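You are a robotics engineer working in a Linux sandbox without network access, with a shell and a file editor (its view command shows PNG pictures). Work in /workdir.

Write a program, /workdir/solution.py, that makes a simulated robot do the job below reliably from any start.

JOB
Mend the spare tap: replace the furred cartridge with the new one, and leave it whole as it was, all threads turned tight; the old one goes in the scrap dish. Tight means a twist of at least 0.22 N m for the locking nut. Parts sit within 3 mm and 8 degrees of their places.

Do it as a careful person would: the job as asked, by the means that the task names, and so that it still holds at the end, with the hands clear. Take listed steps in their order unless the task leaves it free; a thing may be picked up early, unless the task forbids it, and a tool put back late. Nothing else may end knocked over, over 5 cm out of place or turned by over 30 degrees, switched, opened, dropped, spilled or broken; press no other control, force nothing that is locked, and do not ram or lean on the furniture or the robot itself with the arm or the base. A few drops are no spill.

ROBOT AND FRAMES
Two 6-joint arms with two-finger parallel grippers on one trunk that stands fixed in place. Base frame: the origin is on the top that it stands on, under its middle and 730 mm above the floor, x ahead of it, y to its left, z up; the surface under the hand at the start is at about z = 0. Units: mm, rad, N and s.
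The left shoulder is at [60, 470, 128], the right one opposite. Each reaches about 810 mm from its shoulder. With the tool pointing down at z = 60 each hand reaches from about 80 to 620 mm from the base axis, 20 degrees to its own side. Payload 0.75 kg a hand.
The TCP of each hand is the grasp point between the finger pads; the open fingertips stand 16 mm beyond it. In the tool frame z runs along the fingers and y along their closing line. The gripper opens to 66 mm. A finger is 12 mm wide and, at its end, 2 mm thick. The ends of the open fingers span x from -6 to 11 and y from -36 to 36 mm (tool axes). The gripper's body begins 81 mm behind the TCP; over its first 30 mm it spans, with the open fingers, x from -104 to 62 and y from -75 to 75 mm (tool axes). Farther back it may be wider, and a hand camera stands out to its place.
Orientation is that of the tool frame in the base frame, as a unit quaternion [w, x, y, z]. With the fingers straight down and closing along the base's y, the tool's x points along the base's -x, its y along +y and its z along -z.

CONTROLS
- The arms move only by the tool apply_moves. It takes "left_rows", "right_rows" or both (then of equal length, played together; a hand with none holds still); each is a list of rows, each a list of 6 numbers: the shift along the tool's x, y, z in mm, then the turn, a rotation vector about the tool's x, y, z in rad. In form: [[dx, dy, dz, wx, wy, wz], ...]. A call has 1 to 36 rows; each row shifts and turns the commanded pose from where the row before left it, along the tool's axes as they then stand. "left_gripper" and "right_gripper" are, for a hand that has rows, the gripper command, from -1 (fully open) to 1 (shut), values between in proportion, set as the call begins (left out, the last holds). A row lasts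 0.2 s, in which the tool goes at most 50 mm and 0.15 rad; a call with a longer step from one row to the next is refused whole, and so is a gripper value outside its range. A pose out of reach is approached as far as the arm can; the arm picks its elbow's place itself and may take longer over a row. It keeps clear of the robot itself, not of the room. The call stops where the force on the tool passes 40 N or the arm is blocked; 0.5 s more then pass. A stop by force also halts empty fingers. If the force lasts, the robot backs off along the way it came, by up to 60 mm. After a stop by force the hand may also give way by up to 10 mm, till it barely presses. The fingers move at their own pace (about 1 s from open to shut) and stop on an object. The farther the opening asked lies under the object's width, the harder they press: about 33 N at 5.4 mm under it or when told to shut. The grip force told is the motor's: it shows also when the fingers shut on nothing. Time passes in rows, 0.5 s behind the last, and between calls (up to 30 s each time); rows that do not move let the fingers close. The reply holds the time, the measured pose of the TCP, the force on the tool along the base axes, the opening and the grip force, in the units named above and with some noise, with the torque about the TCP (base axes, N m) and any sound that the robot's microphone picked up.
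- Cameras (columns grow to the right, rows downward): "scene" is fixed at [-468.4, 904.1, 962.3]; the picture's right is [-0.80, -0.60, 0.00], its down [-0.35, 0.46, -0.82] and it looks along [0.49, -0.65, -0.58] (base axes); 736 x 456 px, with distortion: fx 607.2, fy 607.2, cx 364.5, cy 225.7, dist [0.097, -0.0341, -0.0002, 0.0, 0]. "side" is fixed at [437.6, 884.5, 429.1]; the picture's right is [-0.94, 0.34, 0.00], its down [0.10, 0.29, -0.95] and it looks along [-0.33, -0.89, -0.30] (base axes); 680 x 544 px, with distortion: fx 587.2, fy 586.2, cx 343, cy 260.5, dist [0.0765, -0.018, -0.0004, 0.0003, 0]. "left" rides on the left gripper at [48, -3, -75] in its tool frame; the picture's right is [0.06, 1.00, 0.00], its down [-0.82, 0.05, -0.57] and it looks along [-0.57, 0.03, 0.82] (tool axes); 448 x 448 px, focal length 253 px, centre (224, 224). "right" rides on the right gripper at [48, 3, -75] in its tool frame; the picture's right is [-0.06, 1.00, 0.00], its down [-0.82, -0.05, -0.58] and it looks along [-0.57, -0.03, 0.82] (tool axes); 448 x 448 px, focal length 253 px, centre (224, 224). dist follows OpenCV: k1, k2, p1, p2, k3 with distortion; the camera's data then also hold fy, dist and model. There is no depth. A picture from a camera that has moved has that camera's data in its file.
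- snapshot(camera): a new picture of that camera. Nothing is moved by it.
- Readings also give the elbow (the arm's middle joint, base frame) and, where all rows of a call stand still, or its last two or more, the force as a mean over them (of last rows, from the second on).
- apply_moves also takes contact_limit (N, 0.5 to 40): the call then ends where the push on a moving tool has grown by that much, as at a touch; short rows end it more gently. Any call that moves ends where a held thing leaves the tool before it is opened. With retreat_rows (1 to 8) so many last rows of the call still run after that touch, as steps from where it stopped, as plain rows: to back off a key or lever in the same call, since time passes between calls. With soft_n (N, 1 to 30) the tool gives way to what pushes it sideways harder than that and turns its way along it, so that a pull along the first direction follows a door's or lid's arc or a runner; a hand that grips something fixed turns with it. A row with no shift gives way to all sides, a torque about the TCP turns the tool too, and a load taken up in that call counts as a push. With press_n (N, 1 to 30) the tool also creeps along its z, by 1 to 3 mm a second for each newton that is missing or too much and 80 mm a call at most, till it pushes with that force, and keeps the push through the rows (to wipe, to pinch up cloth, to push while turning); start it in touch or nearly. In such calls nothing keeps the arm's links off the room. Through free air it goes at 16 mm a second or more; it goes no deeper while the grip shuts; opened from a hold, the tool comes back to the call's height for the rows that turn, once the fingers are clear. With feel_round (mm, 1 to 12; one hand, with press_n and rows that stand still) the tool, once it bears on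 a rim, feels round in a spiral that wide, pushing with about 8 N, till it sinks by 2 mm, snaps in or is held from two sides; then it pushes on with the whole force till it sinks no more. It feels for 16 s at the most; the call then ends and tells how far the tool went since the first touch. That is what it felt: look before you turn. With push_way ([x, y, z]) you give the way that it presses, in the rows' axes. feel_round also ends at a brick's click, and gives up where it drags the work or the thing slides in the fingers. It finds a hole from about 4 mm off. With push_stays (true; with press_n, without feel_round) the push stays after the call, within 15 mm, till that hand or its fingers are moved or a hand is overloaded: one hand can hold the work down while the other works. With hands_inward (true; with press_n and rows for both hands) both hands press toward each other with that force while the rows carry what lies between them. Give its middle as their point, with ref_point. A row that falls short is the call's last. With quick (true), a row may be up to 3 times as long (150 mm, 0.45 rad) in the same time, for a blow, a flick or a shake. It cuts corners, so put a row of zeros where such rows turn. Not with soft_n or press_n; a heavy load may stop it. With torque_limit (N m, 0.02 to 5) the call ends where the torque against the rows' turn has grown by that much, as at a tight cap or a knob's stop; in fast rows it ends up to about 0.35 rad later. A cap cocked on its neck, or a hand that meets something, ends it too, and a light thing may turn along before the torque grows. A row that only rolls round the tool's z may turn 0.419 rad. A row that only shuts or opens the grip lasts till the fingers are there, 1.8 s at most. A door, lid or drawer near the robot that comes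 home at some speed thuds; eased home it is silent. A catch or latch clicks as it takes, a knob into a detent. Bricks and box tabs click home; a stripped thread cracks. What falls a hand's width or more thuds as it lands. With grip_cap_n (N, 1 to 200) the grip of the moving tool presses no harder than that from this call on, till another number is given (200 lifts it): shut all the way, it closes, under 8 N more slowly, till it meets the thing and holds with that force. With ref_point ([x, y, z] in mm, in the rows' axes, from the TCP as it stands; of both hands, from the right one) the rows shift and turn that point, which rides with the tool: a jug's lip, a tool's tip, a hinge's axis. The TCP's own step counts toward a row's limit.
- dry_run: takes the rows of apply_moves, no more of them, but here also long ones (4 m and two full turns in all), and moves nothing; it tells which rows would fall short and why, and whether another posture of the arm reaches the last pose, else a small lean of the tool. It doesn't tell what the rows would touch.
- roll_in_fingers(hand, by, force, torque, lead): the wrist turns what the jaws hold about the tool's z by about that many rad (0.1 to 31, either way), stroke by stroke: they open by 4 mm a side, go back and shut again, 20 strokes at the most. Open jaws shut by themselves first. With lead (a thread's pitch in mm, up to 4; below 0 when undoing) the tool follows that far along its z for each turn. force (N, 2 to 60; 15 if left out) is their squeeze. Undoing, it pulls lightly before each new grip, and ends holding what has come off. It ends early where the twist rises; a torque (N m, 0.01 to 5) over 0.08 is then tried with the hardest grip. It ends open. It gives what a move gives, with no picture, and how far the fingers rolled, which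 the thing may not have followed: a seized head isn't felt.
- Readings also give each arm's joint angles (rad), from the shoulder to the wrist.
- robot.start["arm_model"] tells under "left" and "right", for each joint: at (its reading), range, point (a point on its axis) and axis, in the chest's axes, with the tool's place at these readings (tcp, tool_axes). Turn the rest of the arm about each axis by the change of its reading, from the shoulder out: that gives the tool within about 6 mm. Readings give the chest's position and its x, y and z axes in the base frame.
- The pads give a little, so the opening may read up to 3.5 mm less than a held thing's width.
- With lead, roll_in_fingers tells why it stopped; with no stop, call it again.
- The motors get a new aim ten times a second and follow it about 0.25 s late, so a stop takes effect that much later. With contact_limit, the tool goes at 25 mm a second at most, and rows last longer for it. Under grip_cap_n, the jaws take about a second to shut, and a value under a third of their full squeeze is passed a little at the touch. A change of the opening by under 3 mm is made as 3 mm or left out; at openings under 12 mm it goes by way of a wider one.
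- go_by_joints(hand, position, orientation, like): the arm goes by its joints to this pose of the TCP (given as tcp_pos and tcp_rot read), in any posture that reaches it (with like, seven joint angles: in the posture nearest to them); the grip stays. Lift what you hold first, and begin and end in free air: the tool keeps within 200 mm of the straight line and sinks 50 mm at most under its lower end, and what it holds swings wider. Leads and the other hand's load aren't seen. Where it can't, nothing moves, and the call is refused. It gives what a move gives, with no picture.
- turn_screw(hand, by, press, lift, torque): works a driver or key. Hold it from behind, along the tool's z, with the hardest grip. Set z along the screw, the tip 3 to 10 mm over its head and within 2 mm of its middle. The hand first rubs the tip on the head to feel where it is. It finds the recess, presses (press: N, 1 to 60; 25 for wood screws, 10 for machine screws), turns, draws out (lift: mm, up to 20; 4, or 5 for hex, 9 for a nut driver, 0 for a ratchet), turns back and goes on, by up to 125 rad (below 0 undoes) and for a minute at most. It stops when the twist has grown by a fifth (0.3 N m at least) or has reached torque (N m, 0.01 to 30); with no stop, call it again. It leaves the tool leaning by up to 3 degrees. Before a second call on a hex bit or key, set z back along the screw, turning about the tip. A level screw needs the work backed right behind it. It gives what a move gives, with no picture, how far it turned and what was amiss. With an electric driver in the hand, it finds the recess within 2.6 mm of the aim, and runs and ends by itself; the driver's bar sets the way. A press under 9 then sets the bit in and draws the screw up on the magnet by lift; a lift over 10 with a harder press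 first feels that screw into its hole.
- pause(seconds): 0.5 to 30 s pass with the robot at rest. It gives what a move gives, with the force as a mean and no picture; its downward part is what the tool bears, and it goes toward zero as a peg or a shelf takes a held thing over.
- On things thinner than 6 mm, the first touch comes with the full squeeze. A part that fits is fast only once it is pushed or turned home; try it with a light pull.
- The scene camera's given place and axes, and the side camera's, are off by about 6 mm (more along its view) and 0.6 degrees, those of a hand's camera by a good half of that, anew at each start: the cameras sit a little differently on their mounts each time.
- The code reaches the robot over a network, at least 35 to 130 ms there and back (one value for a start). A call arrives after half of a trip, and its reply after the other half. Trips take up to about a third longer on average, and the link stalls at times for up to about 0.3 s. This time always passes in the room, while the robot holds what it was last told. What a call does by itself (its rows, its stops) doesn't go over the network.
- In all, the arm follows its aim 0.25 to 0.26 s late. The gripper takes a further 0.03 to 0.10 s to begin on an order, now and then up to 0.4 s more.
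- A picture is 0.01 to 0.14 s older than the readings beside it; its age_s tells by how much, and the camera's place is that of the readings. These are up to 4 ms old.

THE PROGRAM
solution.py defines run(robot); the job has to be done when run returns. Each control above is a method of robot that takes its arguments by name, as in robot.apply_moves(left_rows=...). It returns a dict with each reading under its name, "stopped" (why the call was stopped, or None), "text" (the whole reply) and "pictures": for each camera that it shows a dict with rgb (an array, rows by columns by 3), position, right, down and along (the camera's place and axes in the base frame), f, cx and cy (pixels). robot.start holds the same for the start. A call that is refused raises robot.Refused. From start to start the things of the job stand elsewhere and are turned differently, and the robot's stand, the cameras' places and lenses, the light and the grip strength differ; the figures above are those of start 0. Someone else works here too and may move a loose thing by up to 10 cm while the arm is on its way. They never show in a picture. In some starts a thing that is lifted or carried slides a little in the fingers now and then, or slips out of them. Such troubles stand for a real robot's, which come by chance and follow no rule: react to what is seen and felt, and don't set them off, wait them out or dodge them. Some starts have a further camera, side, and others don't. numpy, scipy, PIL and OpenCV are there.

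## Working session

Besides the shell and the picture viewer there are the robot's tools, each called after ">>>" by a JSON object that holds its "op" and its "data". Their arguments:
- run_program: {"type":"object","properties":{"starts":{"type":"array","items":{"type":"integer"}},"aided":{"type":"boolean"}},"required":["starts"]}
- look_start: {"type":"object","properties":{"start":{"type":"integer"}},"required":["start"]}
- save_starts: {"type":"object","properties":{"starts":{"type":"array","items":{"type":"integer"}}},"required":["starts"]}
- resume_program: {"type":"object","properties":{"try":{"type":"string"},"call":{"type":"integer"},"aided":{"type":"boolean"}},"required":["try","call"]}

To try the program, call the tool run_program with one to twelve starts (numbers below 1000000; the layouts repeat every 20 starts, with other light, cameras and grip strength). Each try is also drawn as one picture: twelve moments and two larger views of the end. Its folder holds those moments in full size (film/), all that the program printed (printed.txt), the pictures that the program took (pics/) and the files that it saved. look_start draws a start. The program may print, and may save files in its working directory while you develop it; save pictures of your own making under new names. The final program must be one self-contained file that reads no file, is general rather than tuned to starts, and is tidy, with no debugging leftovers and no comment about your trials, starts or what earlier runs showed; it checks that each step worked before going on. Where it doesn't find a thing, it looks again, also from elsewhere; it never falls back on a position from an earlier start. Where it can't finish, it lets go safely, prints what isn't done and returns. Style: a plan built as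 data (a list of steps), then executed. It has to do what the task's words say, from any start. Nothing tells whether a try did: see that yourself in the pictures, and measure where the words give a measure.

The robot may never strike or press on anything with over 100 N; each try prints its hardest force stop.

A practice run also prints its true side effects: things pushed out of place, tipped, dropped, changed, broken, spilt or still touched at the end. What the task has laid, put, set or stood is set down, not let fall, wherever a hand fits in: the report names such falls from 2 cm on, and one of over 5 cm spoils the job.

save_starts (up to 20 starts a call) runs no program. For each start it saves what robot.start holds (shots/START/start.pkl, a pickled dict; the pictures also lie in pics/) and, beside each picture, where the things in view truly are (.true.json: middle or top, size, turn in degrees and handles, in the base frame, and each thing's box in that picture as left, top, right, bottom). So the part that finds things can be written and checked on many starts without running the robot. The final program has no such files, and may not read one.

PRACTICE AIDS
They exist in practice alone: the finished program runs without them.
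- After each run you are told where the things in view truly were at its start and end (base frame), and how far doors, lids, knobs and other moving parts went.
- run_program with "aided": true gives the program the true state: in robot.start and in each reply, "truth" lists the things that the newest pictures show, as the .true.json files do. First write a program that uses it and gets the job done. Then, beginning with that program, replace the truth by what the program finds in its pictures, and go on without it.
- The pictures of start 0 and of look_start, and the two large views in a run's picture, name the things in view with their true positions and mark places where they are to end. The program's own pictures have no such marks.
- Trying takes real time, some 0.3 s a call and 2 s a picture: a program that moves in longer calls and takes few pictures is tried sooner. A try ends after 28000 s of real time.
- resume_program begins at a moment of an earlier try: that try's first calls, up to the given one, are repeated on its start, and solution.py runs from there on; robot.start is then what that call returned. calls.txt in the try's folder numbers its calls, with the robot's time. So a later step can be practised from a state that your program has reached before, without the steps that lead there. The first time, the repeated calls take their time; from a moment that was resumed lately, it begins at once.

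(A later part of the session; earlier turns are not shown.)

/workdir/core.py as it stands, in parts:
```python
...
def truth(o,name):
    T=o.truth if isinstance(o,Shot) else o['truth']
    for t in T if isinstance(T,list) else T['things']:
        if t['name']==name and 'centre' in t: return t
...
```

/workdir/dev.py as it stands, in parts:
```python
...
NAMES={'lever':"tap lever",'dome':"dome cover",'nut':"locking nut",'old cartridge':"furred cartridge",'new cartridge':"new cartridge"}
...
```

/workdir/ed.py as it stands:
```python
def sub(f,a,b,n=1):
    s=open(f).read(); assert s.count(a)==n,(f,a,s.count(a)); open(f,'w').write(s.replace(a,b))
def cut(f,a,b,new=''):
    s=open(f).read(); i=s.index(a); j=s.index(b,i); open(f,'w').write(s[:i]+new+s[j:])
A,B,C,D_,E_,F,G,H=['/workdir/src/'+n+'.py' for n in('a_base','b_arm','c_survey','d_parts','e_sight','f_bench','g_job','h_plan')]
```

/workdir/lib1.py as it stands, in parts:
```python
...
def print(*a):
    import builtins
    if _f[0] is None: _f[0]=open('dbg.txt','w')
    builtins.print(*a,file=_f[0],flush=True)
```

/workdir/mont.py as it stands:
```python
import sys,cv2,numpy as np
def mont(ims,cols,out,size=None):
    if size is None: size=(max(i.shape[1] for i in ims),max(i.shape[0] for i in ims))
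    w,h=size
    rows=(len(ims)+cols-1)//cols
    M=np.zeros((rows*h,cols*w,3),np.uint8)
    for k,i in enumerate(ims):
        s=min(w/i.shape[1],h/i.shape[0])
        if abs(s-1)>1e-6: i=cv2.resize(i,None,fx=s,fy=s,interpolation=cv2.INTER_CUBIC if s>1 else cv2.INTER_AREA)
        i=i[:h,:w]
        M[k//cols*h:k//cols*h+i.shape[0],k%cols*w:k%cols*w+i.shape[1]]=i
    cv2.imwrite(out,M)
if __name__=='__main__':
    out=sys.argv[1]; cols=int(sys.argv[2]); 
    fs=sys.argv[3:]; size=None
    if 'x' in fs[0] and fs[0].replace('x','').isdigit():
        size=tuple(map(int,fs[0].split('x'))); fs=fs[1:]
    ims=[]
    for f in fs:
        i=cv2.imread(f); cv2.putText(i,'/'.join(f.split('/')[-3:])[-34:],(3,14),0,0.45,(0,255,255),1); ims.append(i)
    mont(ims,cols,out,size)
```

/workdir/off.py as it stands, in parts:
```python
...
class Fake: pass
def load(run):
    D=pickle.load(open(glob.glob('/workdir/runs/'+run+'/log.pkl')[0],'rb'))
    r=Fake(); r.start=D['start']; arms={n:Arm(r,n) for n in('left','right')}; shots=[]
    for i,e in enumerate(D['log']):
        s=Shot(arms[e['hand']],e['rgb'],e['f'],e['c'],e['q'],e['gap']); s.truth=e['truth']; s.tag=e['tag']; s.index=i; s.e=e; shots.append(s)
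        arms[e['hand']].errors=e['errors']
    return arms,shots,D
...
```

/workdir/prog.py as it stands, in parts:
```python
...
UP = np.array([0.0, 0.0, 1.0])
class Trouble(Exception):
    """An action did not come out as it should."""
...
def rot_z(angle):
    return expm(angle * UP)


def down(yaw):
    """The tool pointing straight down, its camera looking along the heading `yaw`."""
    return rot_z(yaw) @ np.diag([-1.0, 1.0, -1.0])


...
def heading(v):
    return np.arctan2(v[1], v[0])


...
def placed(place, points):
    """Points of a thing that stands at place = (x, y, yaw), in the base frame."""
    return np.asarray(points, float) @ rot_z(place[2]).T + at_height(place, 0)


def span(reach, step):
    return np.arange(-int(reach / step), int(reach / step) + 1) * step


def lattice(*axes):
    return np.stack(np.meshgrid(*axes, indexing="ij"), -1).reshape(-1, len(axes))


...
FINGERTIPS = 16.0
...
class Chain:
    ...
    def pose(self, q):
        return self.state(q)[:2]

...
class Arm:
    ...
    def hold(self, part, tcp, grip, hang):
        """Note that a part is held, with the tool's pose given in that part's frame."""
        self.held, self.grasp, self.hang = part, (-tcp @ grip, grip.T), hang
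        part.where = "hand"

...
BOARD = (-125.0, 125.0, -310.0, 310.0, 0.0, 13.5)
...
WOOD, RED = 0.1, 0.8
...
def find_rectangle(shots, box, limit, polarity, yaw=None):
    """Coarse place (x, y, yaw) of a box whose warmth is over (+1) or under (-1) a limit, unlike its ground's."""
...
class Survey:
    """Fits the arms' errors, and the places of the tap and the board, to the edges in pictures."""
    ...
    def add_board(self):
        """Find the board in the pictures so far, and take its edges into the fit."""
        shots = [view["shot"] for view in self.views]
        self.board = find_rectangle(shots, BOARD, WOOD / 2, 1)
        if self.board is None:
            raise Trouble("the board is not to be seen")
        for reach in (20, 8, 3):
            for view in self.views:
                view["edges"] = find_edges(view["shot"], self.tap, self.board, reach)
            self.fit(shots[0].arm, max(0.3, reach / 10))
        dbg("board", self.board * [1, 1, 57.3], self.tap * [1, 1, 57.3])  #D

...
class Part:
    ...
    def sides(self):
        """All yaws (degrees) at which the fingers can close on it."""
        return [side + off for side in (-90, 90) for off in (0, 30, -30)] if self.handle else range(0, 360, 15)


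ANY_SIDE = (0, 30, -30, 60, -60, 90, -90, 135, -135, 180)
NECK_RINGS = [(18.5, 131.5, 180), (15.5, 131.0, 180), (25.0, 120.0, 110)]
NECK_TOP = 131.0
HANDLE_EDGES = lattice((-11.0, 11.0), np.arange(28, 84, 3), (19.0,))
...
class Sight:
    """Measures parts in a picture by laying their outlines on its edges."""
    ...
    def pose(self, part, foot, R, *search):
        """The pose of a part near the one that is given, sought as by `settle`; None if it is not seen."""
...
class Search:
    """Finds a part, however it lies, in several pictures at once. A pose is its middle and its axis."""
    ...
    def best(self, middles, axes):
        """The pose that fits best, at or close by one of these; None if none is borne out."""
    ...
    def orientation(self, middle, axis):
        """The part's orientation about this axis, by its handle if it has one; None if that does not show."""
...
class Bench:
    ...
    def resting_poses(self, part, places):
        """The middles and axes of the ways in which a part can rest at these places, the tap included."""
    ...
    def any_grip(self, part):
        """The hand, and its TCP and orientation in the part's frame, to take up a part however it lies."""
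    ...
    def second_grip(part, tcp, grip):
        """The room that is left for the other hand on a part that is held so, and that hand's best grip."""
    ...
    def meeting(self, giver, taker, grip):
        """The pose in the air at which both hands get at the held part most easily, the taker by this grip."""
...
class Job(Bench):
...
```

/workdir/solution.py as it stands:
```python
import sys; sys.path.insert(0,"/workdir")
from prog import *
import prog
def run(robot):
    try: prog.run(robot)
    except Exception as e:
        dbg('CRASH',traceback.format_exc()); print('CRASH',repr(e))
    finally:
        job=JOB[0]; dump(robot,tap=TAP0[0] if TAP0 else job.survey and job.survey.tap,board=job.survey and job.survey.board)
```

```bash
cd /workdir && sed -n 300,600p src/g_job.py; cat src/h_plan.py; cat build.py t_full.py t_drop.py dev.py off.py r2.py
```

```text
        else:
            pose = Sight(shot).pose(part, part.foot, part.R, (9, 9, 0, 0))
        if pose is None:
            part.where = "lost"
            raise Trouble(f"the {part.name} is not where it was")
        part.foot, part.R = at_height(pose[0], part.foot[2]), pose[1]

    def hover(self, arm, part, foot, R):
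        """Hold the part over a place and look how it sits between the fingers. Tells whether its rib shows."""
        self.travel(arm, *arm.holding(foot, R), 2)
        TAG("held " + part.name)  #D
        shot = arm.look()
        if arm.gap < 5:
            raise Trouble(f"the {part.name} is not in the hand")
        (p, tool), (offset, turn) = arm.pose_at(shot.q), arm.grasp
        sight = Sight(shot)
        pose = sight.pose(part, p + tool @ offset - 6 * UP, tool @ turn, (4, 4, 11, radians(9)), p, tool[:, 1])
        if pose is not None:
            arm.grasp = (pose[0] - p) @ tool, tool.T @ pose[1]
            dbg("in hand", tool @ (arm.grasp[0] - offset), np.degrees(logm(pose[1] @ (tool @ turn).T)))  #D
        return part.ribbed and pose is not None and sight.rib_turn(*pose) is not None

    # -- taking and leaving a part

    def pick(self, arm, part, grip):
        """Look at a part, grip it, free it and lift it."""
        on_tap = part.where == "tap"
        self.engage(arm)
        arm.open_to(part.opening)
        self.travel(arm, part.foot + (part.height + 30) * UP, part.R @ grip, 1.5)
        TAG("above " + part.name)  #D
        self.sight_part(part, arm.look())
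        R = part.R @ grip
        arm.go(part.foot + part.hold * UP, R, 0.8, pace=12, via=[(part.foot + (part.height + 24) * UP, R)])
        if on_tap and part.joint == "thread":
            arm.roll(self.stroke(arm, -1))
        self.grip(arm, part)
        if on_tap:
            if part.joint == "thread":
                self.unscrew(arm, part)
                R = down(heading(-arm.R[:, 0]))
            arm.go(self.on_axis(arm.p[2] + 12), R, 4, pace=3)
        arm.hold(part, part.hold * UP, grip, part.hold)
        self.rise(arm, pace=8 if on_tap else 25)

    @staticmethod
    def fits(arm, part):
        return -4.5 < arm.gap - 2 * part.radius < 3

    def grip(self, arm, part):
        arm.shut()
        if not self.fits(arm, part):
            part.where = "lost"
            raise Trouble(f"the {part.name} is not between the fingers")

    @staticmethod
    def lower(arm, p, R):
        """Lower the hand in short steps till it is at `p` or what it holds rests on something."""
        height = max(arm.p[2] - p[2], 0)
        for z in np.linspace(height, 0, int(height / 6.5) + 2)[1:]:
            arm.step(p + z * UP, R, pace=2, learn=False)
            dbg("lower", round(z), arm.p - p - z * UP, arm.force)  #D
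            if arm.p[2] - p[2] - z > 6.5:
                return

    @staticmethod
    def let_go(arm, part):
        """Open the fingers and take them straight up, clear of the part."""
        arm.release(part.opening)
        arm.go(at_height(arm.p, part.foot[2] + part.height + 30), arm.R, 4, pace=12)

    def place_for(self, arm, part, grip, where):
        _, foot, yaw = self.end_pose([(arm, grip)], part, where)
        if foot is None:
            raise Trouble(f"there is no place for the {part.name} within reach")
        return foot, yaw

    def set_down(self, arm, part, where, *place):
        """Stand the held part at a place (foot, yaw), or without one at the easiest."""
        foot, yaw = place or self.place_for(arm, part, arm.grasp[1].T, where)
        self.hover(arm, part, foot + 35 * UP, rot_z(yaw))
        arm.go(*arm.holding(foot + 16 * UP, rot_z(yaw)), 2, pace=15)
        self.lower(arm, *arm.holding(foot - 2 * UP, rot_z(yaw)))
        part.where, part.foot, part.R = where, foot, rot_z(yaw)
        self.let_go(arm, part)
        TAG("left " + part.name)  #D
        self.sight_part(part, arm.look())

    def lay_down(self, arm, part):
        """Lower a part onto the board by feel, however it sits between the fingers."""
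        grip = arm.grasp[1].T if arm.grasp[1][2, 2] < -0.9 else part.grips[0]
        self.rise(arm, pace=6)
        part.foot, yaw = self.place_for(arm, part, grip, "board")
        self.travel(arm, part.foot + (arm.hang + 5) * UP, rot_z(yaw) @ grip, 3)
        self.lower(arm, part.foot + FINGERTIPS * UP, rot_z(yaw) @ grip)

    # -- a part that has fallen

    def retrieve(self, part):
        """Take up a part that lies askew or in an awkward place, and stand it on the board."""
        arm, tcp, grip = self.any_grip(part)
        R = part.R @ grip
        dbg("RETRIEVE", part.name, arm.name, "tool z", R[:, 2] * 10, "lean on part", np.degrees(np.arccos(-grip[2, 2])).round())  #D
        self.engage(arm)
        arm.open_to(part.narrow_opening)
        back = FETCH_WAY[-1][0] * R[:, 2]
        self.travel(arm, part.foot + part.R @ tcp - back, R, 1.5)
        TAG("fetch " + part.name)  #D
        score, middle, _ = Search(part, [Sight(arm.look())]).refine(part.middle, part.R[:, 2])
        dbg("fetch", round(score, 2), middle - part.middle)  #D
        part.where = "lost"
        if score < FAINT / 1.5 or norm((middle - part.middle)[:2]) > 7:
            raise Trouble(f"the {part.name} is not where it was")
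        p = part.foot + part.R @ tcp
        arm.go(p, R, 1.2, pace=10)
        self.grip(arm, part)
        arm.hold(part, tcp, grip, part.height + FINGERTIPS)
        arm.go(p - back, R, 5, pace=10)
        if grip[2, 2] > -np.cos(radians(40)) or self.end_pose([(arm, grip)], part, "board")[0] < 0.1:
            arm = self.hand_over(arm, part, self.second_grip(part, tcp, grip)[1])
        self.set_down(arm, part, "board")

    def hand_over(self, giver, part, grip):
        """Hold a part out to the other hand, which looks at it and takes it by its top. Gives that hand."""
        taker = next(arm for arm in self.arms if arm is not giver)
        self.travel(giver, *giver.holding(*self.meeting(giver, taker, grip)), 3)
        foot, R = giver.p + giver.R @ giver.grasp[0], giver.R @ giver.grasp[1]

        def over(height):
            return foot + height * R[:, 2], R @ grip

        self.busy.append(taker)
        taker.open_to(part.opening)
        taker.go(*over(part.height + 30), 1.5, via=[over(part.height + 70)])
        TAG("offered " + part.name)  #D
        pose = Sight(taker.look()).pose(part, foot, R, (7, 7, 7, radians(13)), giver.p, giver.R[:, 1])
        if pose is None:
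            raise Trouble(f"the {part.name} is not to be seen in the other hand")
        dbg("offered", (pose[0] - foot) @ R, np.degrees(logm(R.T @ pose[1])))  #D
        foot, R = pose[0], pose[1] if part.handle else frames(pose[1][:, 2], R[:, 0])
        taker.go(*over(part.hold), 1.0, pace=10, via=[over(part.height + 24)])
        self.grip(taker, part)
        grip = grip if part.handle else down(0)
        taker.hold(part, part.hold * UP, grip, part.hold)
        giver.release(part.opening)
        giver.go(giver.p - 60 * giver.R[:, 2], giver.R, 5, pace=12)
        self.engage(taker)
        return taker

    # -- at the tap

    def mount(self, arm, part):
        """Put the held part on the tap, make it fast, and look whether it sits right."""
        def facing():
            if part.joint == "thread":
                return down(heading(self.on_axis(0) - arm.shoulder) + STROKE) @ arm.grasp[1]
            return rot_z(self.survey.tap[2])

        top = self.tap_top()
        p, tool = arm.holding(self.on_axis(top + 14), facing())
        TAG("tap for " + part.name)  #D
        self.sight_tap(self.look_at(arm, self.on_axis(top), tool, p[2]))
        R = facing()
        rib_shows = self.hover(arm, part, self.on_axis(top + 14), R)
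        if part.ribbed and not rib_shows:
            raise Trouble(f"the rib of the {part.name} is not to be seen")
        arm.go(*arm.holding(self.on_axis(part.entry + 4), R), 0.5, pace=5, via=[arm.holding(self.on_axis(top + 8), R)])
        TAG("entry " + part.name); arm.look()  #D
        arm.heard = ""
        self.insert(arm, part, self.on_axis(part.seat + THREAD * (part.joint == "thread")), R)
        arm.held, part.where, part.foot = None, "tap", self.on_axis(part.seat)
        if part.joint == "thread":
            self.screw(arm, part)
        self.let_go(arm, part)
        if part.joint == "push":
            self.press(arm, part)
        TAG("left " + part.name)  #D
        pose = Sight(arm.look()).pose(part, self.on_axis(part.seat + 4), R, (3, 3, 9, 0))
        dbg("sits", None if pose is None else (pose[0] - part.foot, np.degrees(logm(pose[1] @ R.T)[2]).round(1)))  #D
        if pose is None or pose[0][2] > part.seat + 3.5 or part.handle and norm(logm(pose[1] @ R.T)) > radians(5):
            part.where = "lost"
            raise Trouble(f"the {part.name} does not sit right")

    def insert(self, arm, part, foot, R):
        """Lower the held part to `foot`; where it sticks, stir it under a light push and go on."""
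        for size in (0, 1.2, 2.0, 3.0, 2.0, 1.2):
            if size:
                z = arm.p[2] - 4
                ring = [arm.holding(foot + size * rot_z(angle)[:, 0], R @ rot_z(radians(3 * size) * np.sin(angle / 2)))
                        for angle in np.linspace(0, 4 * pi, 17)]
                ring = [(at_height(p, z), tool) for p, tool in ring + [arm.holding(foot, R)]]
                arm.step(*ring[-1], pace=2, via=ring[:-1], learn=False)
                dbg("STIR", size, arm.p - ring[-1][0], arm.force)  #D
            self.lower(arm, *arm.holding(foot - 2 * UP, R))
            short = arm.p[2] - arm.holding(foot, R)[0][2]
            dbg("short", round(short, 1))  #D
            if short < 4.5:
                arm.bear(0)
                return
        raise Trouble(f"the {part.name} does not go home")

    def press(self, arm, part):
        """Press on a part with both fingertips till it snaps home."""
        R, top = down(heading(-arm.R[:, 0])), part.seat + part.pad[1] + FINGERTIPS
        arm.open_to(2 * part.pad[0] - 4)
        arm.go(self.on_axis(top + 6), R, 1.2, pace=8)
        arm.step(self.on_axis(top - 1), R, pace=2, learn=False)
        for give in range(-5, -41, -5):
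            if arm.heard.rfind("snap") > arm.heard.rfind("pop") or arm.force[2] > 31:
                break
            arm.bear(give)
        arm.bear(0)
        if "snap" not in arm.heard: dbg("NO SNAP")  #D
        arm.go(self.on_axis(part.seat + part.height + 30), R, 4, pace=8)
        arm.open_to(part.opening)

    @staticmethod
    def stroke(arm, end):
        """The roll that is left to the counterclockwise (+1) or clockwise (-1) end of the wrist's way."""
        return end * STROKE - arm.q[5] * np.sign(arm.chain.state(arm.q)[2][5, 2])

    def regrip(self, arm, part, end, rise):
        """Let go of the nut, roll the wrist back to one end of its way and grip it `rise` over its seat."""
        arm.open_to(part.opening)
        arm.roll(self.stroke(arm, end))
        p, R = self.on_axis(part.seat + part.hold + np.clip(rise, 0, THREAD)), down(heading(-arm.R[:, 0]))
        if norm((arm.p - p) * [1, 1, 0.7]) > 1.3 or norm(logm(R @ arm.R.T)) > 0.015:
            arm.go(p, R, 1.0)
        self.grip(arm, part)

    def unscrew(self, arm, part):
        """Turn the nut, stroke by stroke, till a light pull lifts it."""
        arm.roll(0.5, pace=0.1)
        for stroke in range(1, 9):
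            arm.roll(self.stroke(arm, 1), pace=0.3)
            dbg("stroke", arm.p, arm.gap, arm.twist)  #D
            if stroke * STROKE_LEAD > THREAD:
                p, R = self.on_axis(arm.p[2]), down(heading(-arm.R[:, 0]))
                arm.step(p + 9 * UP, R, pace=4, learn=False)
                dbg("pull", arm.p[2] - p[2], arm.force)  #D
                if arm.p[2] - p[2] > 5.5:
                    return
                arm.step(p, R, pace=4, learn=False)
            self.regrip(arm, part, -1, stroke * STROKE_LEAD)
        raise Trouble("the nut does not come off")

    def screw(self, arm, part):
        """Turn the nut down, stroke by stroke, and then in small steps till it is tight."""
        for stroke in range(1, 8):
            arm.bear(-1.5)
            stopped = arm.roll(self.stroke(arm, -1), pace=0.25 if stroke < 3 else 0.1, torque_limit=0.15)
            dbg("stroke", arm.p, arm.gap, arm.twist, stopped, np.degrees(arm.q[5]))  #D
            arm.bear(0)
            if stopped:
                break
            self.regrip(arm, part, 1, THREAD - stroke * STROKE_LEAD)
        if not stopped or stroke < 3:
            raise Trouble("the nut does not run down its thread")
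        if self.stroke(arm, -1) > -radians(25):
            self.regrip(arm, part, 0, 0)
        twists = [0]
        for _ in range(9):
            arm.roll(-radians(2.5), pace=0.03)
            twists = sorted(twists + [arm.twist])
            dbg("tighten", arm.twist, arm.p, arm.gap)  #D
            if twists[-2] > TIGHT:
                break
        arm.bear(0)
        if twists[-2] < TIGHT_ENOUGH:
            raise Trouble("the nut does not get tight")


# ---------------------------------------------------------------- the plan

PLAN = [("find the tap and calibrate the arms", Job.measure, ()),
        ("find the scrap dish", Job.find_dish, ()),
        ("find the new cartridge", Job.find_part, ("new cartridge",)),
        ("take the lever off", Job.bring, ("lever", "board")),
        ("take the dome off", Job.bring, ("dome", "board")),
        ("unscrew the locking nut", Job.bring, ("nut", "board")),
        ("put the old cartridge in the scrap dish", Job.bring, ("old cartridge", "dish")),
        ("fit the new cartridge", Job.bring, ("new cartridge", "tap")),
        ("screw the locking nut on tight", Job.bring, ("nut", "tap")),
        ("press the dome on", Job.bring, ("dome", "tap")),
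        ("press the lever on", Job.bring, ("lever", "tap")),
        ("take the hands away", Job.stand_clear, ())]
ATTEMPTS = 5


def carry_out(job, text, action, arguments, troubled=False):
    """Try a step till it works, freeing the hand after each trouble. Tells whether it did work."""
    for _ in range(ATTEMPTS):
        try:
            if troubled:
                job.recover()
            dbg("=====", text, job.arms[0].robot._n - 1)  #D
            action(job, *arguments)
            return True
        except Trouble as trouble:
            print(f"Trying to {text}: {trouble}.")
            log_trouble(job, trouble)  #D
            troubled = True
    return False


def run(robot):
    job = Job(robot)
    JOB.append(job)  #D
    for number, step in enumerate(PLAN):
        if not carry_out(job, *step):
            carry_out(job, *PLAN[-1], troubled=True)
            print("Not done: " + "; ".join(text for text, _, _ in PLAN[number:-1]) + ".")
            return
    print("The tap is mended.")
import sys,glob,re
src=''.join(open(f).read() for f in sorted(glob.glob('/workdir/src/[a-y]_*.py')))
mode=sys.argv[1] if len(sys.argv)>1 else 'dev'
if mode=='final':
    out=''.join(l for l in src.splitlines(True) if not l.rstrip().endswith('#D'))
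    open('/workdir/solution.py','w').write(out.rstrip()+'\n')
else:
    head='import sys; sys.path.insert(0,"/workdir")\nfrom dev import *\n'
    open('/workdir/prog.py','w').write(head+src)
    tail=open(sys.argv[2]).read() if len(sys.argv)>2 else ''
    open('/workdir/solution.py','w').write('import sys; sys.path.insert(0,"/workdir")\nfrom prog import *\nimport prog\n'+tail)
def run(robot):
    try: prog.run(robot)
    except Exception as e:
        dbg('CRASH',traceback.format_exc()); print('CRASH',repr(e))
    finally:
        job=JOB[0]; dump(robot,tap=TAP0[0] if TAP0 else job.survey and job.survey.tap,board=job.survey and job.survey.board)
from itertools import islice
def test(robot):
    job=Job(robot); JOB.append(job)
    for step in PLAN[:3]:
        if not carry_out(job,*step): return
    rng=np.random.default_rng(int(abs(robot.start['left_tcp_pos'][0])*10))
    for name in ('new cartridge','lever','dome','nut','old cartridge'):
        part=job.parts[name]
        try:
            if part.where=='tap': part.foot,part.R=job.on_axis(part.foot[2]),rot_z(job.survey.tap[2])
            arm,grip,*_=job.route(part,'board' if name[:3]!='new' else 'tap')
            job.pick(arm,part,grip)
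            if name[:3]=='new':
                p=arm.p+[rng.uniform(0,50),rng.uniform(-20,10),-arm.p[2]+110]; R=expm(rot_z(rng.uniform(0,7))[:,0]*.4)@arm.R
            elif rng.random()<.5:
                p=arm.p+rot_z(rng.uniform(-1,2))[:,0]*rng.uniform(18,35); R=arm.R
            else:
                p=job.on_axis(arm.p[2]+10)+[rng.uniform(30,100),np.sign(arm.shoulder[1])*rng.uniform(70,200),0]
                for _ in range(30):
                    R=expm(rot_z(rng.uniform(0,7))[:,0]*rng.uniform(.5,.9))@arm.R
                    if arm.ease(p,R)>.3: break
            arm.go(p,R,5); arm.held=None; arm.open_to(66); part.where='lost'
            job.rise(arm,20)
            for shot in islice(job.views(p),3): shot.tag=LOG[-1]['tag']='fell '+name
            t=LAST.get(NAMES[name]); dbg('FELL',t); print(name[:3],t['centre'],t['tilt'],end='; ')
            c=np.array(t['centre'],float)
            if norm((c-job.on_axis(0))[:2])<330:
                for shot in islice(job.views(c),3): LOG[-1]['tag']='over '+name
                arm=job.active
                for R in grips(ALL_ROUND,0)+grips(ALL_ROUND,25):
                    p=c-R[:,2]*55
                    if job.room(arm,p,R,job.obstacles(part))>.5:
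                        job.travel(arm,p,R,3); TAG('close '+name); arm.look(); job.rise(arm,25); break
        except Trouble as e:
            print('trouble',name,str(e)[:40]); log_trouble(job,e)
            try: job.recover()
            except Trouble: pass
            if part.where=='tap': return
def run(robot):
    try: test(robot)
    except Exception as e:
        dbg('CRASH',traceback.format_exc()); print('CRASH',repr(e))
    finally:
        job=JOB[0]; dump(robot,tap=TAP0[0] if TAP0 else job.survey and job.survey.tap,board=job.survey and job.survey.board,dish=job.dish)
import pickle, traceback, numpy as np, cv2
np.set_printoptions(precision=1,suppress=True,linewidth=250)
_f=[None]; LOG=[]; LAST={}; JOB=[]; _tag=['']; T0=[]
NAMES={'lever':"tap lever",'dome':"dome cover",'nut':"locking nut",'old cartridge':"furred cartridge",'new cartridge':"new cartridge"}
def TAG(t): _tag[0]=t
def dbg(*a):
    if _f[0] is None: _f[0]=open('dbg.txt','w')
    print(*a,file=_f[0],flush=True)
def things(T):
    if T is None: return {}
    return {t['name']:t for t in (T if isinstance(T,list) else T['things']) if 'centre' in t}
def log_shot(sh,reply):
    sh.truth=things(reply.get('truth')); LAST.update(sh.truth); sh.index=len(LOG); sh.tag=_tag[0]
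    a=sh.arm
    if not T0 and 'dome cover' in sh.truth: T0.append(np.array(sh.truth['dome cover']['centre'])*[1,1,0])
    LOG.append(dict(tag=sh.tag,hand=a.name,rgb=sh.rgb,q=sh.q,f=sh.f,c=sh.centre,gap=sh.gap,truth=sh.truth,errors=a.errors.copy(),time=a.time,held=getattr(a.held,'name',None),call=a.robot._n-1))
TAP0=[]
def rz(a): return np.array([[np.cos(a),-np.sin(a),0],[np.sin(a),np.cos(a),0],[0,0,1]])
def log_pose(sight,part,score,pose):
    sh=sight.shot; t=sh.truth.get(NAMES[part.name]); msg=''
    if t is not None and T0 and JOB and pose is not None:
        if not TAP0: TAP0.append(JOB[0].survey.tap.copy())
        tap=TAP0[0]; R=rz(np.radians(t['yaw']+90)); c=np.array(t['centre'],float); c[2]=t['foot_top_z'][0]
        if part.name=='lever': c-=R[:,1]*33.5
        if 'cart' in part.name: c+=R[:,0]*.8
        c=rz(tap[2])@(c-T0[0])+[tap[0],tap[1],0]; R=rz(tap[2])@R; M=pose[1]@R.T
        msg=f"err {pose[0]-c} yaw {np.degrees(np.arctan2(M[1,0],M[0,0])):.1f} tilt {np.degrees(np.arccos(min(1,pose[1][2,2]))):.1f}/{t['tilt']}"
    dbg('POSE',sh.index,sh.tag,'|',part.name,'%.2f'%score,None if pose is None else pose[0],msg)
def log_trouble(job,e):
    dbg('TROUBLE',e,[(f.name,f.lineno) for f in traceback.extract_tb(e.__traceback__)][1:],job.arms[0].robot._n-1)
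def dump(robot,**k):
    st={n:v for n,v in robot.start.items() if n!='pictures'}
    pickle.dump(dict(start=st,log=LOG,steps=STEPS,**k),open('log.pkl','wb'))
STEPS=[]
def log_step(a,postures,aims,way,learn):
    STEPS.append(dict(hand=a.name,t=a.time,q0=postures[0],goal=postures[-1],aim=aims[-1],way=way.copy(),q=a.q.copy(),lag=a.lag.copy(),learn=learn,n=len(aims),held=getattr(a.held,'name',None),bias=a.bias.copy(),prev=postures[-2]))
import sys; sys.path.insert(0,'/workdir')
import dev; dev._f[0]=open('/tmp/dbg.txt','w')
from prog import *
import prog, glob, time
from mont import mont
class Fake: pass
def load(run):
    D=pickle.load(open(glob.glob('/workdir/runs/'+run+'/log.pkl')[0],'rb'))
    r=Fake(); r.start=D['start']; arms={n:Arm(r,n) for n in('left','right')}; shots=[]
    for i,e in enumerate(D['log']):
        s=Shot(arms[e['hand']],e['rgb'],e['f'],e['c'],e['q'],e['gap']); s.truth=e['truth']; s.tag=e['tag']; s.index=i; s.e=e; shots.append(s)
        arms[e['hand']].errors=e['errors']
    return arms,shots,D
def resurvey(arms,shots):
    for a in arms.values(): a.errors=np.zeros(15)
    ov=[s for s in shots if s.tag=='overview']
    tap=find_rectangle(ov,PLATE,-1); board=find_rectangle(ov,BOARD,1); S=Survey(tap,board)
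    for a in sorted(arms.values(),key=lambda a:norm(a.shoulder[:2]-tap[:2])):
        for s in shots:
            if s.arm is a and s.tag in('overview','survey'): S.add(s)
    return S
def free_cam(S,v):
    c0=v['shot'].camera()
    def cam(x): return Camera(c0.p+x[:3],expm(x[3:])@c0.R,c0.f,c0.centre)
    def m(x):
        c=cam(x); r=[edge_misses(c,S.tap,S.board,v['edges'])]; w=[np.full(len(r[0]),.1)]
        if v['dots'] is not None: r.append((c.project(placed(S.tap,LEVER_DOTS+LEVER_SEAT*UP))-v['dots']).ravel()); w.append(np.full(4,1.))
        return np.concatenate(r),np.concatenate(w)
    x=np.zeros(6)
    for sc in(2,.7,.3): x=robust_fit(m,x,np.zeros(6),np.array([5,5,5,.03,.03,.03]),sc)
    return x,cam(x),m(x)[0]
from off import *
import json
E=[]
prog.dbg=lambda *a: E.append(a[1]) if a[0]=='ease' else None
arms,shots,D=load('019_start7')
r=Fake(); r.start=D['start']
for st in range(20):
    T={}
    for f in glob.glob(f'shots/{st}/**/*.true.json',recursive=True): T.update(things(json.load(open(f))))
    j=Job(r); tap=np.r_[T['dome cover']['centre'][:2],0.]; j.survey=Survey(tap); j.survey.board=tap+[50,10,0]; j.arms.sort(key=lambda a:norm(a.shoulder[:2]-tap[:2]))
    j.dish=at_height(T['scrap dish']['centre'],radians(T['scrap dish']['yaw'])); n=j.parts['new cartridge']; n.foot=at_height(T['new cartridge']['centre'],15); n.R=rot_z(radians(T['new cartridge']['yaw']+90)); n.where='board'
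    out=[]
    for text,act,args in PLAN[3:-1]:
        p=j.parts[args[0]]; goal=args[1]
        if p.where=='tap': p.foot=j.on_axis(p.seat)
        try: arm,g,stop,foot,yaw=j.route(p,goal)
        except Trouble as e: out.append('FAIL'); break
        out.append(f"{arm.name[0]}{np.degrees(heading(-g[:,0])):.0f}/{np.degrees(np.arccos(-g[2,2])):.0f}"+('RELAY' if stop!=goal else '')+(str((foot-tap).round()[:2].astype(int).tolist()) if goal=='board' else ''))
        out[-1]+='(%.1f)'%E[-1]
        p.where,p.foot,p.R=goal,foot,rot_z(yaw)
    print(st,tap[:2],' '.join(out))
```

```bash
cd /workdir && python3 build.py dev t_full.py && time python3 r2.py && cat an29.py | head -60 && grep -n "^def " an28.py
```

```text
0 [145.  45.] l-90/0[110, 120](1.0) l-0/0[-40, 180](1.0) l-0/0[35, 220](1.0) r30/15(1.0) r30/15(1.0) l-0/0(1.0) l-0/0(1.0) l-90/0(1.0)
1 [245.  45.] l-90/0[110, 120](1.0) l-0/0[-40, 180](1.0) l-0/0[35, 220](1.0) r30/15(1.0) r30/15(1.0) l-0/0(1.0) l-0/0(1.0) l-90/0(1.0)
2 [145.  45.] l-90/0[110, 120](1.0) l-0/0[-40, 180](1.0) l-0/0[35, 220](1.0) r30/15(0.9) r30/15(0.4) l-0/0(1.0) l-0/0(1.0) l-90/0(1.0)
3 [245.  45.] l-90/0[110, 120](1.0) l-0/0[-40, 180](1.0) l-0/0[35, 220](1.0) r30/15(0.9) r30/15(1.0) l-0/0(1.0) l-0/0(1.0) l-90/0(1.0)
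4 [145.  45.] l-90/0[110, 120](1.0) l-0/0[-40, 180](1.0) l-0/0[35, 220](1.0) r30/15(0.9) r30/15(1.0) l-0/0(1.0) l-0/0(1.0) l-90/0(1.0)
5 [195.  45.] l-90/0[110, 120](1.0) l-0/0[-40, 180](1.0) l-0/0[35, 220](1.0) r15/15(1.0) r30/15(1.0) l-0/0(1.0) l-0/0(1.0) l-90/0(1.0)
6 [145.  45.] l-90/0[110, 120](1.0) l-0/0[-40, 180](1.0) l-0/0[35, 220](1.0) r30/15(0.9) r15/15(1.0) l-0/0(1.0) l-0/0(1.0) l-90/0(1.0)
7 [195.  45.] l-90/0[110, 120](1.0) l-0/0[-40, 180](1.0) l-0/0[35, 220](1.0) r15/15(1.0) l-30/15(1.0) l-0/0(1.0) l-0/0(1.0) l-90/0(1.0)
8 [145.  45.] l-90/0[110, 120](1.0) l-0/0[-40, 180](1.0) l-0/0[35, 220](1.0) r30/15(0.9) r-0/15(1.0) l-0/0(1.0) l-0/0(1.0) l-90/0(1.0)
9 [195.  45.] l-90/0[110, 120](1.0) l-0/0[-40, 180](1.0) l-0/0[35, 220](1.0) r30/15(1.0) r30/15(1.0) l-0/0(1.0) l-0/0(1.0) l-90/0(1.0)
10 [195. -55.] r-90/0[110, -180](0.9) r90/0[95, -250](0.7) r-0/0[35, -130](0.8) r30/15(1.0) r-40/15(0.9) r-0/0(1.0) r90/0(1.0) r-90/0(1.0)
11 [145.  45.] l-90/0[110, 120](1.0) l-0/0[-40, 180](1.0) l-0/0[35, 220](1.0) r30/15(1.0) l-30/0(0.8) l-0/0(1.0) l-0/0(1.0) l-90/0(1.0)
12 [195.  45.] l-90/0[110, 120](1.0) l-0/0[-40, 180](1.0) l-0/0[35, 220](1.0) r15/15(1.0) l30/15(1.0) l-0/0(1.0) l-0/0(1.0) l-90/0(1.0)
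13 [145.  45.] l-90/0[110, 120](1.0) l-0/0[-40, 180](1.0) l-0/0[35, 220](1.0) r30/15(0.9) r30/15(1.0) l-0/0(1.0) l-0/0(1.0) l-90/0(1.0)
14 [145.  45.] l-90/0[110, 120](1.0) l-0/0[-40, 180](1.0) l-0/0[35, 220](1.0) r30/15(0.9) r30/15(1.0) l-0/0(1.0) l-0/0(1.0) l-90/0(1.0)
15 [245.  45.] l-90/0[110, 120](1.0) l-0/0[-40, 180](1.0) l-0/0[35, 220](1.0) r30/15(1.0) r30/15(1.0) l-0/0(1.0) l-0/0(1.0) l-90/0(1.0)
16 [145.  45.] l-90/0[110, 120](1.0) l-0/0[-40, 180](1.0) l-0/0[35, 220](1.0) r30/15(0.9) r30/15(1.0) l-0/0(1.0) l-0/0(1.0) l-90/0(1.0)
17 [145.  45.] l-90/0[110, 120](1.0) l-0/0[-40, 180](1.0) l-0/0[35, 220](1.0) r30/15(0.9) r30/15(1.0) l-0/0(1.0) l-0/0(1.0) l-90/0(1.0)
18 [145.  45.] l-90/0[110, 120](1.0) l-0/0[-40, 180](1.0) l-0/0[35, 220](1.0) r30/15(0.9) r30/15(1.0) l-0/0(1.0) l-0/0(1.0) l-90/0(1.0)
19 [195. -55.] r-90/0[110, -180](0.9) r-0/0[110, 0](0.7) r30/0[110, -250](0.8) r30/15(1.0) r30/15(1.0) r30/0(1.0) r-0/0(1.0) r-90/0(1.0)
import an28
from an28 import *
K2,K1,KC=.5,.5,1
def match(self, points, tangents, shows, blur):
    if not hasattr(self,'cache'): self.cache={}
    if blur not in self.cache: self.cache[blur]=cv2.GaussianBlur(self.edges, (0, 0), blur) if blur else self.edges
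    edges=self.cache[blur]
    R=self.camera.R.astype(np.float32)
    d=(points-self.camera.p.astype(np.float32))@R; t=tangents@R
    z=np.maximum(d[...,2],1); x=d[...,0]/z; y=d[...,1]/z
    T=t[...,0]-x*t[...,2]+1j*(t[...,1]-y*t[...,2]); T=T*T/(abs(T)**2+1e-4)
    e=cv2.remap(edges,x*np.float32(self.camera.f)+np.float32(self.camera.centre[0]),y*np.float32(self.camera.f)+np.float32(self.camera.centre[1]),cv2.INTER_LINEAR,borderMode=cv2.BORDER_CONSTANT)
    w=shows/shows.sum(-1,keepdims=True,dtype=np.float32)
    s=-(e[...,0]*T.real+e[...,1]*T.imag)*w
    P=x+1j*y; P-=(P*w).sum(-1,keepdims=True); P/=abs(P)+1e-6
    return s.sum(-1)-K2*abs((s*T).sum(-1))-K1*abs((s*P).sum(-1))
MARK={'lever':(12,'grey'),'dome':(21,'grey'),'nut':(13,'brass'),'old cartridge':(53,'brass'),'new cartridge':(18,'blue')}
def score(sights, part, mids, axes, blur, spacing):
    total,n=np.zeros(len(mids)),np.zeros(len(mids))
    for s in sights:
        seen=visible(s.shot,mids,s.mask)&(norm(mids-s.camera.p,axis=1)<430)
        if seen.any():
            total[seen]+=match(s,*shape(s,part,mids[seen]-axes[seen]*part.height/2,axes[seen],spacing),blur); n+=seen
    return total/(n+.5)
an28.score=score
def search(b,sights,part,K=12,others=()):
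    ground=b.grounded(placed(b.survey.board,lattice(np.arange(-240,170,4),span(400,4),[0])))
    ground=ground[norm(ground[:,:2]-b.survey.tap[:2],axis=1)>22+part.radius/2]
    for o in others: ground=ground[norm(ground[:,:2]-o[:2],axis=1)>25]
    mids=np.vstack([ground+(part.height/2 if a[2] else part.radius)*UP for a in AXES]); axes=np.repeat(AXES,len(ground),0)
    keep=np.zeros(len(mids)); n=keep.copy(); z,colour=MARK[part.name]
    m=mids+axes*(z-part.height/2)
    for s in sights:
        col=cv2.dilate(cv2.blur(is_colour(s.rgb,colour).astype(np.float32),(7,7)),np.ones((13,13)))
        v=visible(s.shot,m,s.mask)&(norm(m-s.camera.p,axis=1)<430); px=s.camera.project(m[v]).astype(int)
        keep[v]+=col[px[:,1],px[:,0]]>.5; n+=v
    keep=keep>n/2; mids,axes=mids[keep],axes[keep]
    if not len(mids): return []
    ch=len(mids)//4000+1
    sc=np.concatenate([score(sights,part,m,a,2.0,7) for m,a in zip(np.array_split(mids,ch),np.array_split(axes,ch))])
    out=[]
    for _ in range(K):
        k=sc.argmax(); out.append((*refine(sights,part,mids[k],axes[k]),sc[k]))
        sc[(norm(mids-mids[k],axis=1)<15)&(axes@axes[k]>.6)]=-1
    return sorted(out,key=lambda o:-o[0])
def others(sh,name,D,T0): 
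    return [true_mid(sh,n,D,T0)[0] for n in NAMES if n!=name and NAMES[n] in sh.truth]
def cases():
    for run in (52,55,56,59,61):
        arms,shots,D=load(f'024_start{run}'); b=bench(arms,D)
        T0=[np.array(s.truth['dome cover']['centre'])*[1,1,0] for s in shots if 'dome cover' in s.truth][0]
        for name in ('new cartridge','lever','dome','nut','old cartridge'):
            ss={k:[s for s in shots if s.tag==k+' '+name] for k in('fell','over','close')}
            if ss['close']: yield run,name,b,ss,true_mid(ss['close'][0],name,D,T0),[o for s in ss['over'] for o in others(s,name,D,T0)]
if __name__=='__main__':
    ims=[]
    for run,name,b,ss,(tm,tilt),oth in cases():
        part=b.parts[name]; sights=[sight(s) for s in ss['over']]; t0=time.time()
        out=search(b,sights,part,others=oth)
        near=[i for i,o in enumerate(out) if abs(norm(o[1]-tm)-34*(name=='lever'))<10]
8:def contour(profile, spacing):
22:def frames(axes, toward):
25:def shape(self, part, feet, axes, spacing):
31:def match(self, points, tangents, shows, blur):
42:def score(sights, part, mids, axes, blur, spacing):
49:def refine(sights, part, mid, axis, size=1.0):
57:def bench(arms,D):
59:def sight(s):
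62:def search(b,sights,part,K=10):
78:def draw(si,part,mid,axis,size=150,sc=1.6,txt=''):
84:def true_mid(sh,name,D,T0):
87:def cases():
real	2m34.369s
user	2m34.309s
sys	0m0.076s
```

```bash
cd /workdir && sed -n 55,90p an28.py && cat > an32.py <<'EOF'
from off import *
def true_mid(sh,name,D,T0):
    t=sh.truth[NAMES[name]]; tap=D['tap']
    return rot_z(tap[2])@(np.array(t['centre'],float)-T0)+[tap[0],tap[1],0],t['tilt']
def bench(arms,D):
    r=Fake(); r.start=D['start']; j=Job(r); j.arms=list(arms.values()); j.survey=Survey(D['tap']); j.survey.board=D['board']; j.dish=D['dish']; return j
def cases():
    for run in (52,55,56,59,61):
        arms,shots,D=load(f'024_start{run}')
        T0=[np.array(s.truth['dome cover']['centre'])*[1,1,0] for s in shots if 'dome cover' in s.truth][0]
        b=bench(arms,D)
        for name in ('new cartridge','lever','dome','nut','old cartridge'):
            ss={k:[s for s in shots if s.tag==k+' '+name] for k in('fell','over','close')}
            b.parts[name].where='lost'
            if ss['close']: yield run,name,b,ss,true_mid(ss['close'][0],name,D,T0)
if __name__=='__main__':
    L=[]; prog.dbg=lambda *a: L.append(a)
    for run,name,b,ss,(tm,tilt) in cases():
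        part=b.parts[name]; t0=time.process_time(); L.clear()
        sights=[Sight(s) for s in ss['over']]
        places=placed(b.survey.board, lattice(span(260, 4), span(400, 4), [0]))
        S=Search(part,sights); pose=S.best(*b.resting_poses(part,places)); t1=time.process_time()
        msg=''
        if pose:
            R=Search(part,sights[:2]+[Sight(ss['close'][0])]).orientation(*pose)
            msg=f"err {pose[0]-tm} tilt {np.degrees(np.arccos(pose[1][2])):.0f}/{tilt}"
            if R is not None and R[2,2]<.98:
                part.foot,part.R=pose[0]-pose[1]*part.height/2,R
                try:
                    arm,tcp,grip=b.any_grip(part); e,g2=b.second_grip(part,tcp,grip)
                    msg+=f" grip {arm.name} lean {np.degrees(np.arccos(-grip[2,2])):.0f} toolz {(R@grip)[2,2]:.2f} ease {L[-1][2]:.2f} second {e:.2f}"
                    if grip[2,2]>-.76:
                        arm.hold(part,tcp,grip,70); taker=[a for a in b.arms if a is not arm][0]
                        foot,RR=b.meeting(arm,taker,g2); msg+=f" meet {L[-1][1]:.2f}"; arm.held=None; part.where='lost'
                except Trouble as e: msg+=' '+str(e); part.where='lost'
        print(run,name[:5],tm.round(),f"{t1-t0:.1f}s {time.process_time()-t1:.1f}s",[l for l in L if l[0]=='search'][0][3],[l for l in L if l[0]=='search'][0][4][:4],msg,flush=True)
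EOF
time python3 an32.py
```

```text
    return sc[k],mid,axis
AXES=[UP,-UP]+[rot_z(a)[:,0] for a in np.arange(16)*pi/8]
def bench(arms,D):
    b=Bench(list(arms.values())); b.survey=Survey(D['tap']); b.survey.board=D['board']; b.dish=D.get('dish',np.array([-900,0,0.])); return b
def sight(s):
    s.arm.errors=s.e['errors']; si=Sight(s); si.mask=unhidden(s); return si
COL={'lever':'grey','dome':'grey','nut':'brass','old cartridge':'brown','new cartridge':'blue'}
def search(b,sights,part,K=10):
    ground=b.grounded(placed(b.survey.board,lattice(span(240,4),span(400,4),[0])))
    keep=np.zeros(len(ground),bool)
    for s in sights:
        col=cv2.blur(is_colour(s.rgb,COL[part.name]).astype(np.float32),(25,25))
        m=ground+part.radius*UP
        keep|=visible(s.shot,m,s.mask)&(sample(col,s.camera.project(m)[None][:, :, :].reshape(-1,1,2))[:,0]>.2)&(norm(m-s.camera.p,axis=1)<430)
    ground=ground[keep]
    if not len(ground): return []
    mids=np.vstack([ground+(part.height/2 if a[2] else part.radius)*UP for a in AXES]); axes=np.repeat(AXES,len(ground),0)
    sc=np.concatenate([score(sights,part,m,a,2.0,7) for m,a in zip(np.split(mids,len(AXES)),np.split(axes,len(AXES)))])
    out=[]
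    for _ in range(K):
        k=sc.argmax(); out.append((*refine(sights,part,mids[k],axes[k]),sc[k]))
        sc[(norm(mids-mids[k],axis=1)<15)&(axes@axes[k]>.6)]=-1
    return sorted(out,key=lambda o:-o[0])
def draw(si,part,mid,axis,size=150,sc=1.6,txt=''):
    P,T,S=shape(si,part,(mid-axis*part.height/2)[None],axis[None],3)
    im=cv2.resize(si.shot.rgb[...,::-1].copy(),None,fx=sc,fy=sc,interpolation=cv2.INTER_CUBIC)
    for p in (si.camera.project(P[S])+.5)*sc: cv2.circle(im,(int(p[0]),int(p[1])),1,(0,255,0),-1)
    c=(si.camera.project(mid)*sc).astype(int); h=int(size*sc/2); im=cv2.copyMakeBorder(im,h,h,h,h,0); c=np.clip(c,0,447*sc).astype(int)
    im=im[c[1]:c[1]+2*h,c[0]:c[0]+2*h].copy(); cv2.putText(im,txt,(3,14),0,.45,(0,255,255),1); return im
def true_mid(sh,name,D,T0):
    t=sh.truth.get(NAMES[name])
    return None if t is None else (rot_z(D['tap'][2])@(np.array(t['centre'],float)-T0)+[D['tap'][0],D['tap'][1],0],t['tilt'])
def cases():
    for run in (52,55,56,59,61):
        arms,shots,D=load(f'024_start{run}'); b=bench(arms,D)
        T0=[np.array(s.truth['dome cover']['centre'])*[1,1,0] for s in shots if 'dome cover' in s.truth][0]
52 new c [ 66. -68.  15.] 1.2s 0.1s 27 0.32 err [ 1.1  0.4 -0.6] tilt 86/90 grip right lean 105 toolz -0.93 ease 0.58 second 1.00 meet 1.00
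52 lever [382. 299.  17.] 3.1s 0.0s 45395 0.32 err [ -1.7 -33.1   4.5] tilt 152/150 the lever is out of reach
52 dome [381. 118.  29.] 5.4s 0.3s 42151 0.16 err [0.1 0.7 2.9] tilt 81/81 grip left lean 105 toolz -0.91 ease 1.25 second 1.00 meet 0.95
52 nut [194. 286.  38.] 2.2s 0.5s 2367 0.27 err [-0.7 -0.2  0.7] tilt 91/90 grip left lean 105 toolz -0.96 ease 1.21 second 1.00 meet 0.95
52 old c [224.  67.  60.] 1.6s 0.0s 2065 0.25 err [ 1.  -0.7  2.5] tilt 1/0
55 new c [369. -81.  46.] 1.0s 0.0s 2 0.35 err [ 1.5 -0.1 -1.1] tilt 1/0
55 lever [324. -47.  27.] 6.4s 0.3s 108573 0.30 err [34.9 -0.3 -0.7] tilt 174/180 grip right lean 180 toolz -1.00 ease 1.20 second 0.90 meet 0.92
55 nut [328.  81.  35.] 2.3s 1.0s 4134 0.44 err [-0.1  0.3  0.3] tilt 161/161 grip left lean 180 toolz -0.94 ease 1.27 second 1.00 meet 0.94
55 old c [366. -11.  30.] 1.5s 0.1s 1419 0.19 err [ 0.7 -1.6  0.7] tilt 85/90 grip left lean 90 toolz -0.99 ease 0.30 second 0.00 meet 0.95
56 new c [ 137. -119.   37.] 1.0s 0.1s 55 0.20 err [-1.9  0.4 -0.3] tilt 76/74 grip right lean 30 toolz -0.68 ease 0.52 second -0.43
56 lever [340.  59.  14.] 3.6s 0.0s 55659 0.22 err [-15.5  28.2  11.6] tilt 31/30 the lever is out of reach
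56 dome [179. 211.  36.] 9.7s 0.0s 117714 0.32 err [-1.   0.2  0.6] tilt 1/0
56 nut [ 45. 205.  22.] 2.3s 0.3s 2934 0.23 err [ 0.6 -1.7  0.5] tilt 85/89 grip left lean 105 toolz -0.94 ease 1.26 second 1.00 meet 0.95
56 old c [222.  43.  29.] 1.4s 0.1s 767 0.15 err [1.  0.2 3. ] tilt 83/90 the old cartridge is out of reach
59 new c [ 133. -190.   29.] 0.9s 0.2s 30 0.23 err [-0.6  0.1 -0.7] tilt 83/90 grip right lean 90 toolz -0.99 ease 0.48 second 0.31 meet 0.95
59 lever [305. -61.  27.] 6.9s 0.2s 123923 0.27 err [  0.3 -35.7  -2.5] tilt 175/180 grip right lean 180 toolz -1.00 ease 1.20 second 0.90 meet 0.95
59 dome [292.  73.  36.] 14.8s 1.3s 155393 0.28 err [ 2.3  3.3 -3.4] tilt 172/180 grip left lean 165 toolz -0.99 ease 1.30 second 1.00 meet 0.95
59 old c [ 261. -122.   43.] 1.5s 0.1s 405 0.30 err [0.5 0.1 1.8] tilt 90/91 grip right lean 90 toolz -0.98 ease 0.60 second 0.31 meet 0.95
61 new c [393. -94.  29.] 1.0s 0.2s 57 0.31 err [-1.5 -1.  -1.1] tilt 90/90 grip right lean 105 toolz -0.97 ease 1.28 second 1.00 meet 1.00
61 lever [334. 106.  35.] 5.9s 0.1s 93060 0.37 err [-22.3 -24.9   4.8] tilt 169/167 grip left lean 165 toolz -0.90 ease 1.14 second 0.90 meet 1.00
61 dome [514.  -6.  21.] 8.0s 0.1s 91383 0.14 err [  0.3 -13.5  -5.5] tilt 14/180 the dome is out of reach
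61 nut [487. -65.  14.] 2.4s 0.0s 2899 0.59 err [-2.  -1.3 -2.8] tilt 1/0
61 old c [311.  22.  45.] 1.6s 0.1s 1156 0.27 err [ 0.7 -0.1 -0.2] tilt 85/91 the old cartridge is out of reach
real	0m57.:00s
user	1m29.547s
sys	0m2.320s
```

```bash
cd /workdir && cat > e1.py <<'EOF'
from ed import *
sub(C,'''        self.board = find_rectangle(shots, BOARD, WOOD / 2, 1)
        if self.board is None:
            raise Trouble("the board is not to be seen")
''','''        board = find_rectangle(shots, BOARD, WOOD / 2, 1)
        if board is None:
            raise Trouble("the board is not to be seen")
        self.board = board
''')
sub(G,'''        self.grip(arm, part)
        arm.hold(part, tcp, grip, part.height + FINGERTIPS)
''','''        self.grip(arm, part)
        turn = part.squaring(grip)
        tcp, grip = turn @ tcp, turn @ grip
        arm.hold(part, tcp, grip, part.height + FINGERTIPS)
''')
sub(G,'''        grip = grip if part.handle else down(0)
        taker.hold(part, part.hold * UP, grip, part.hold)
''','''        taker.hold(part, part.hold * UP, part.squaring(grip) @ grip, part.hold)
''')
sub(D_,'''if self.handle else range(0, 360, 15)
''','''if self.handle else range(0, 360, 15)

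    def squaring(self, grip):
        """The turn about its axis that makes a grip face ahead. Only a part without a handle is free to take it."""
        return rot_z(0 if self.handle else pi / 2 - heading(grip[:, 1]))
''')
EOF
python3 e1.py && python3 build.py dev t_full.py && python3 -c "import prog"
```

```text
(no output)
```

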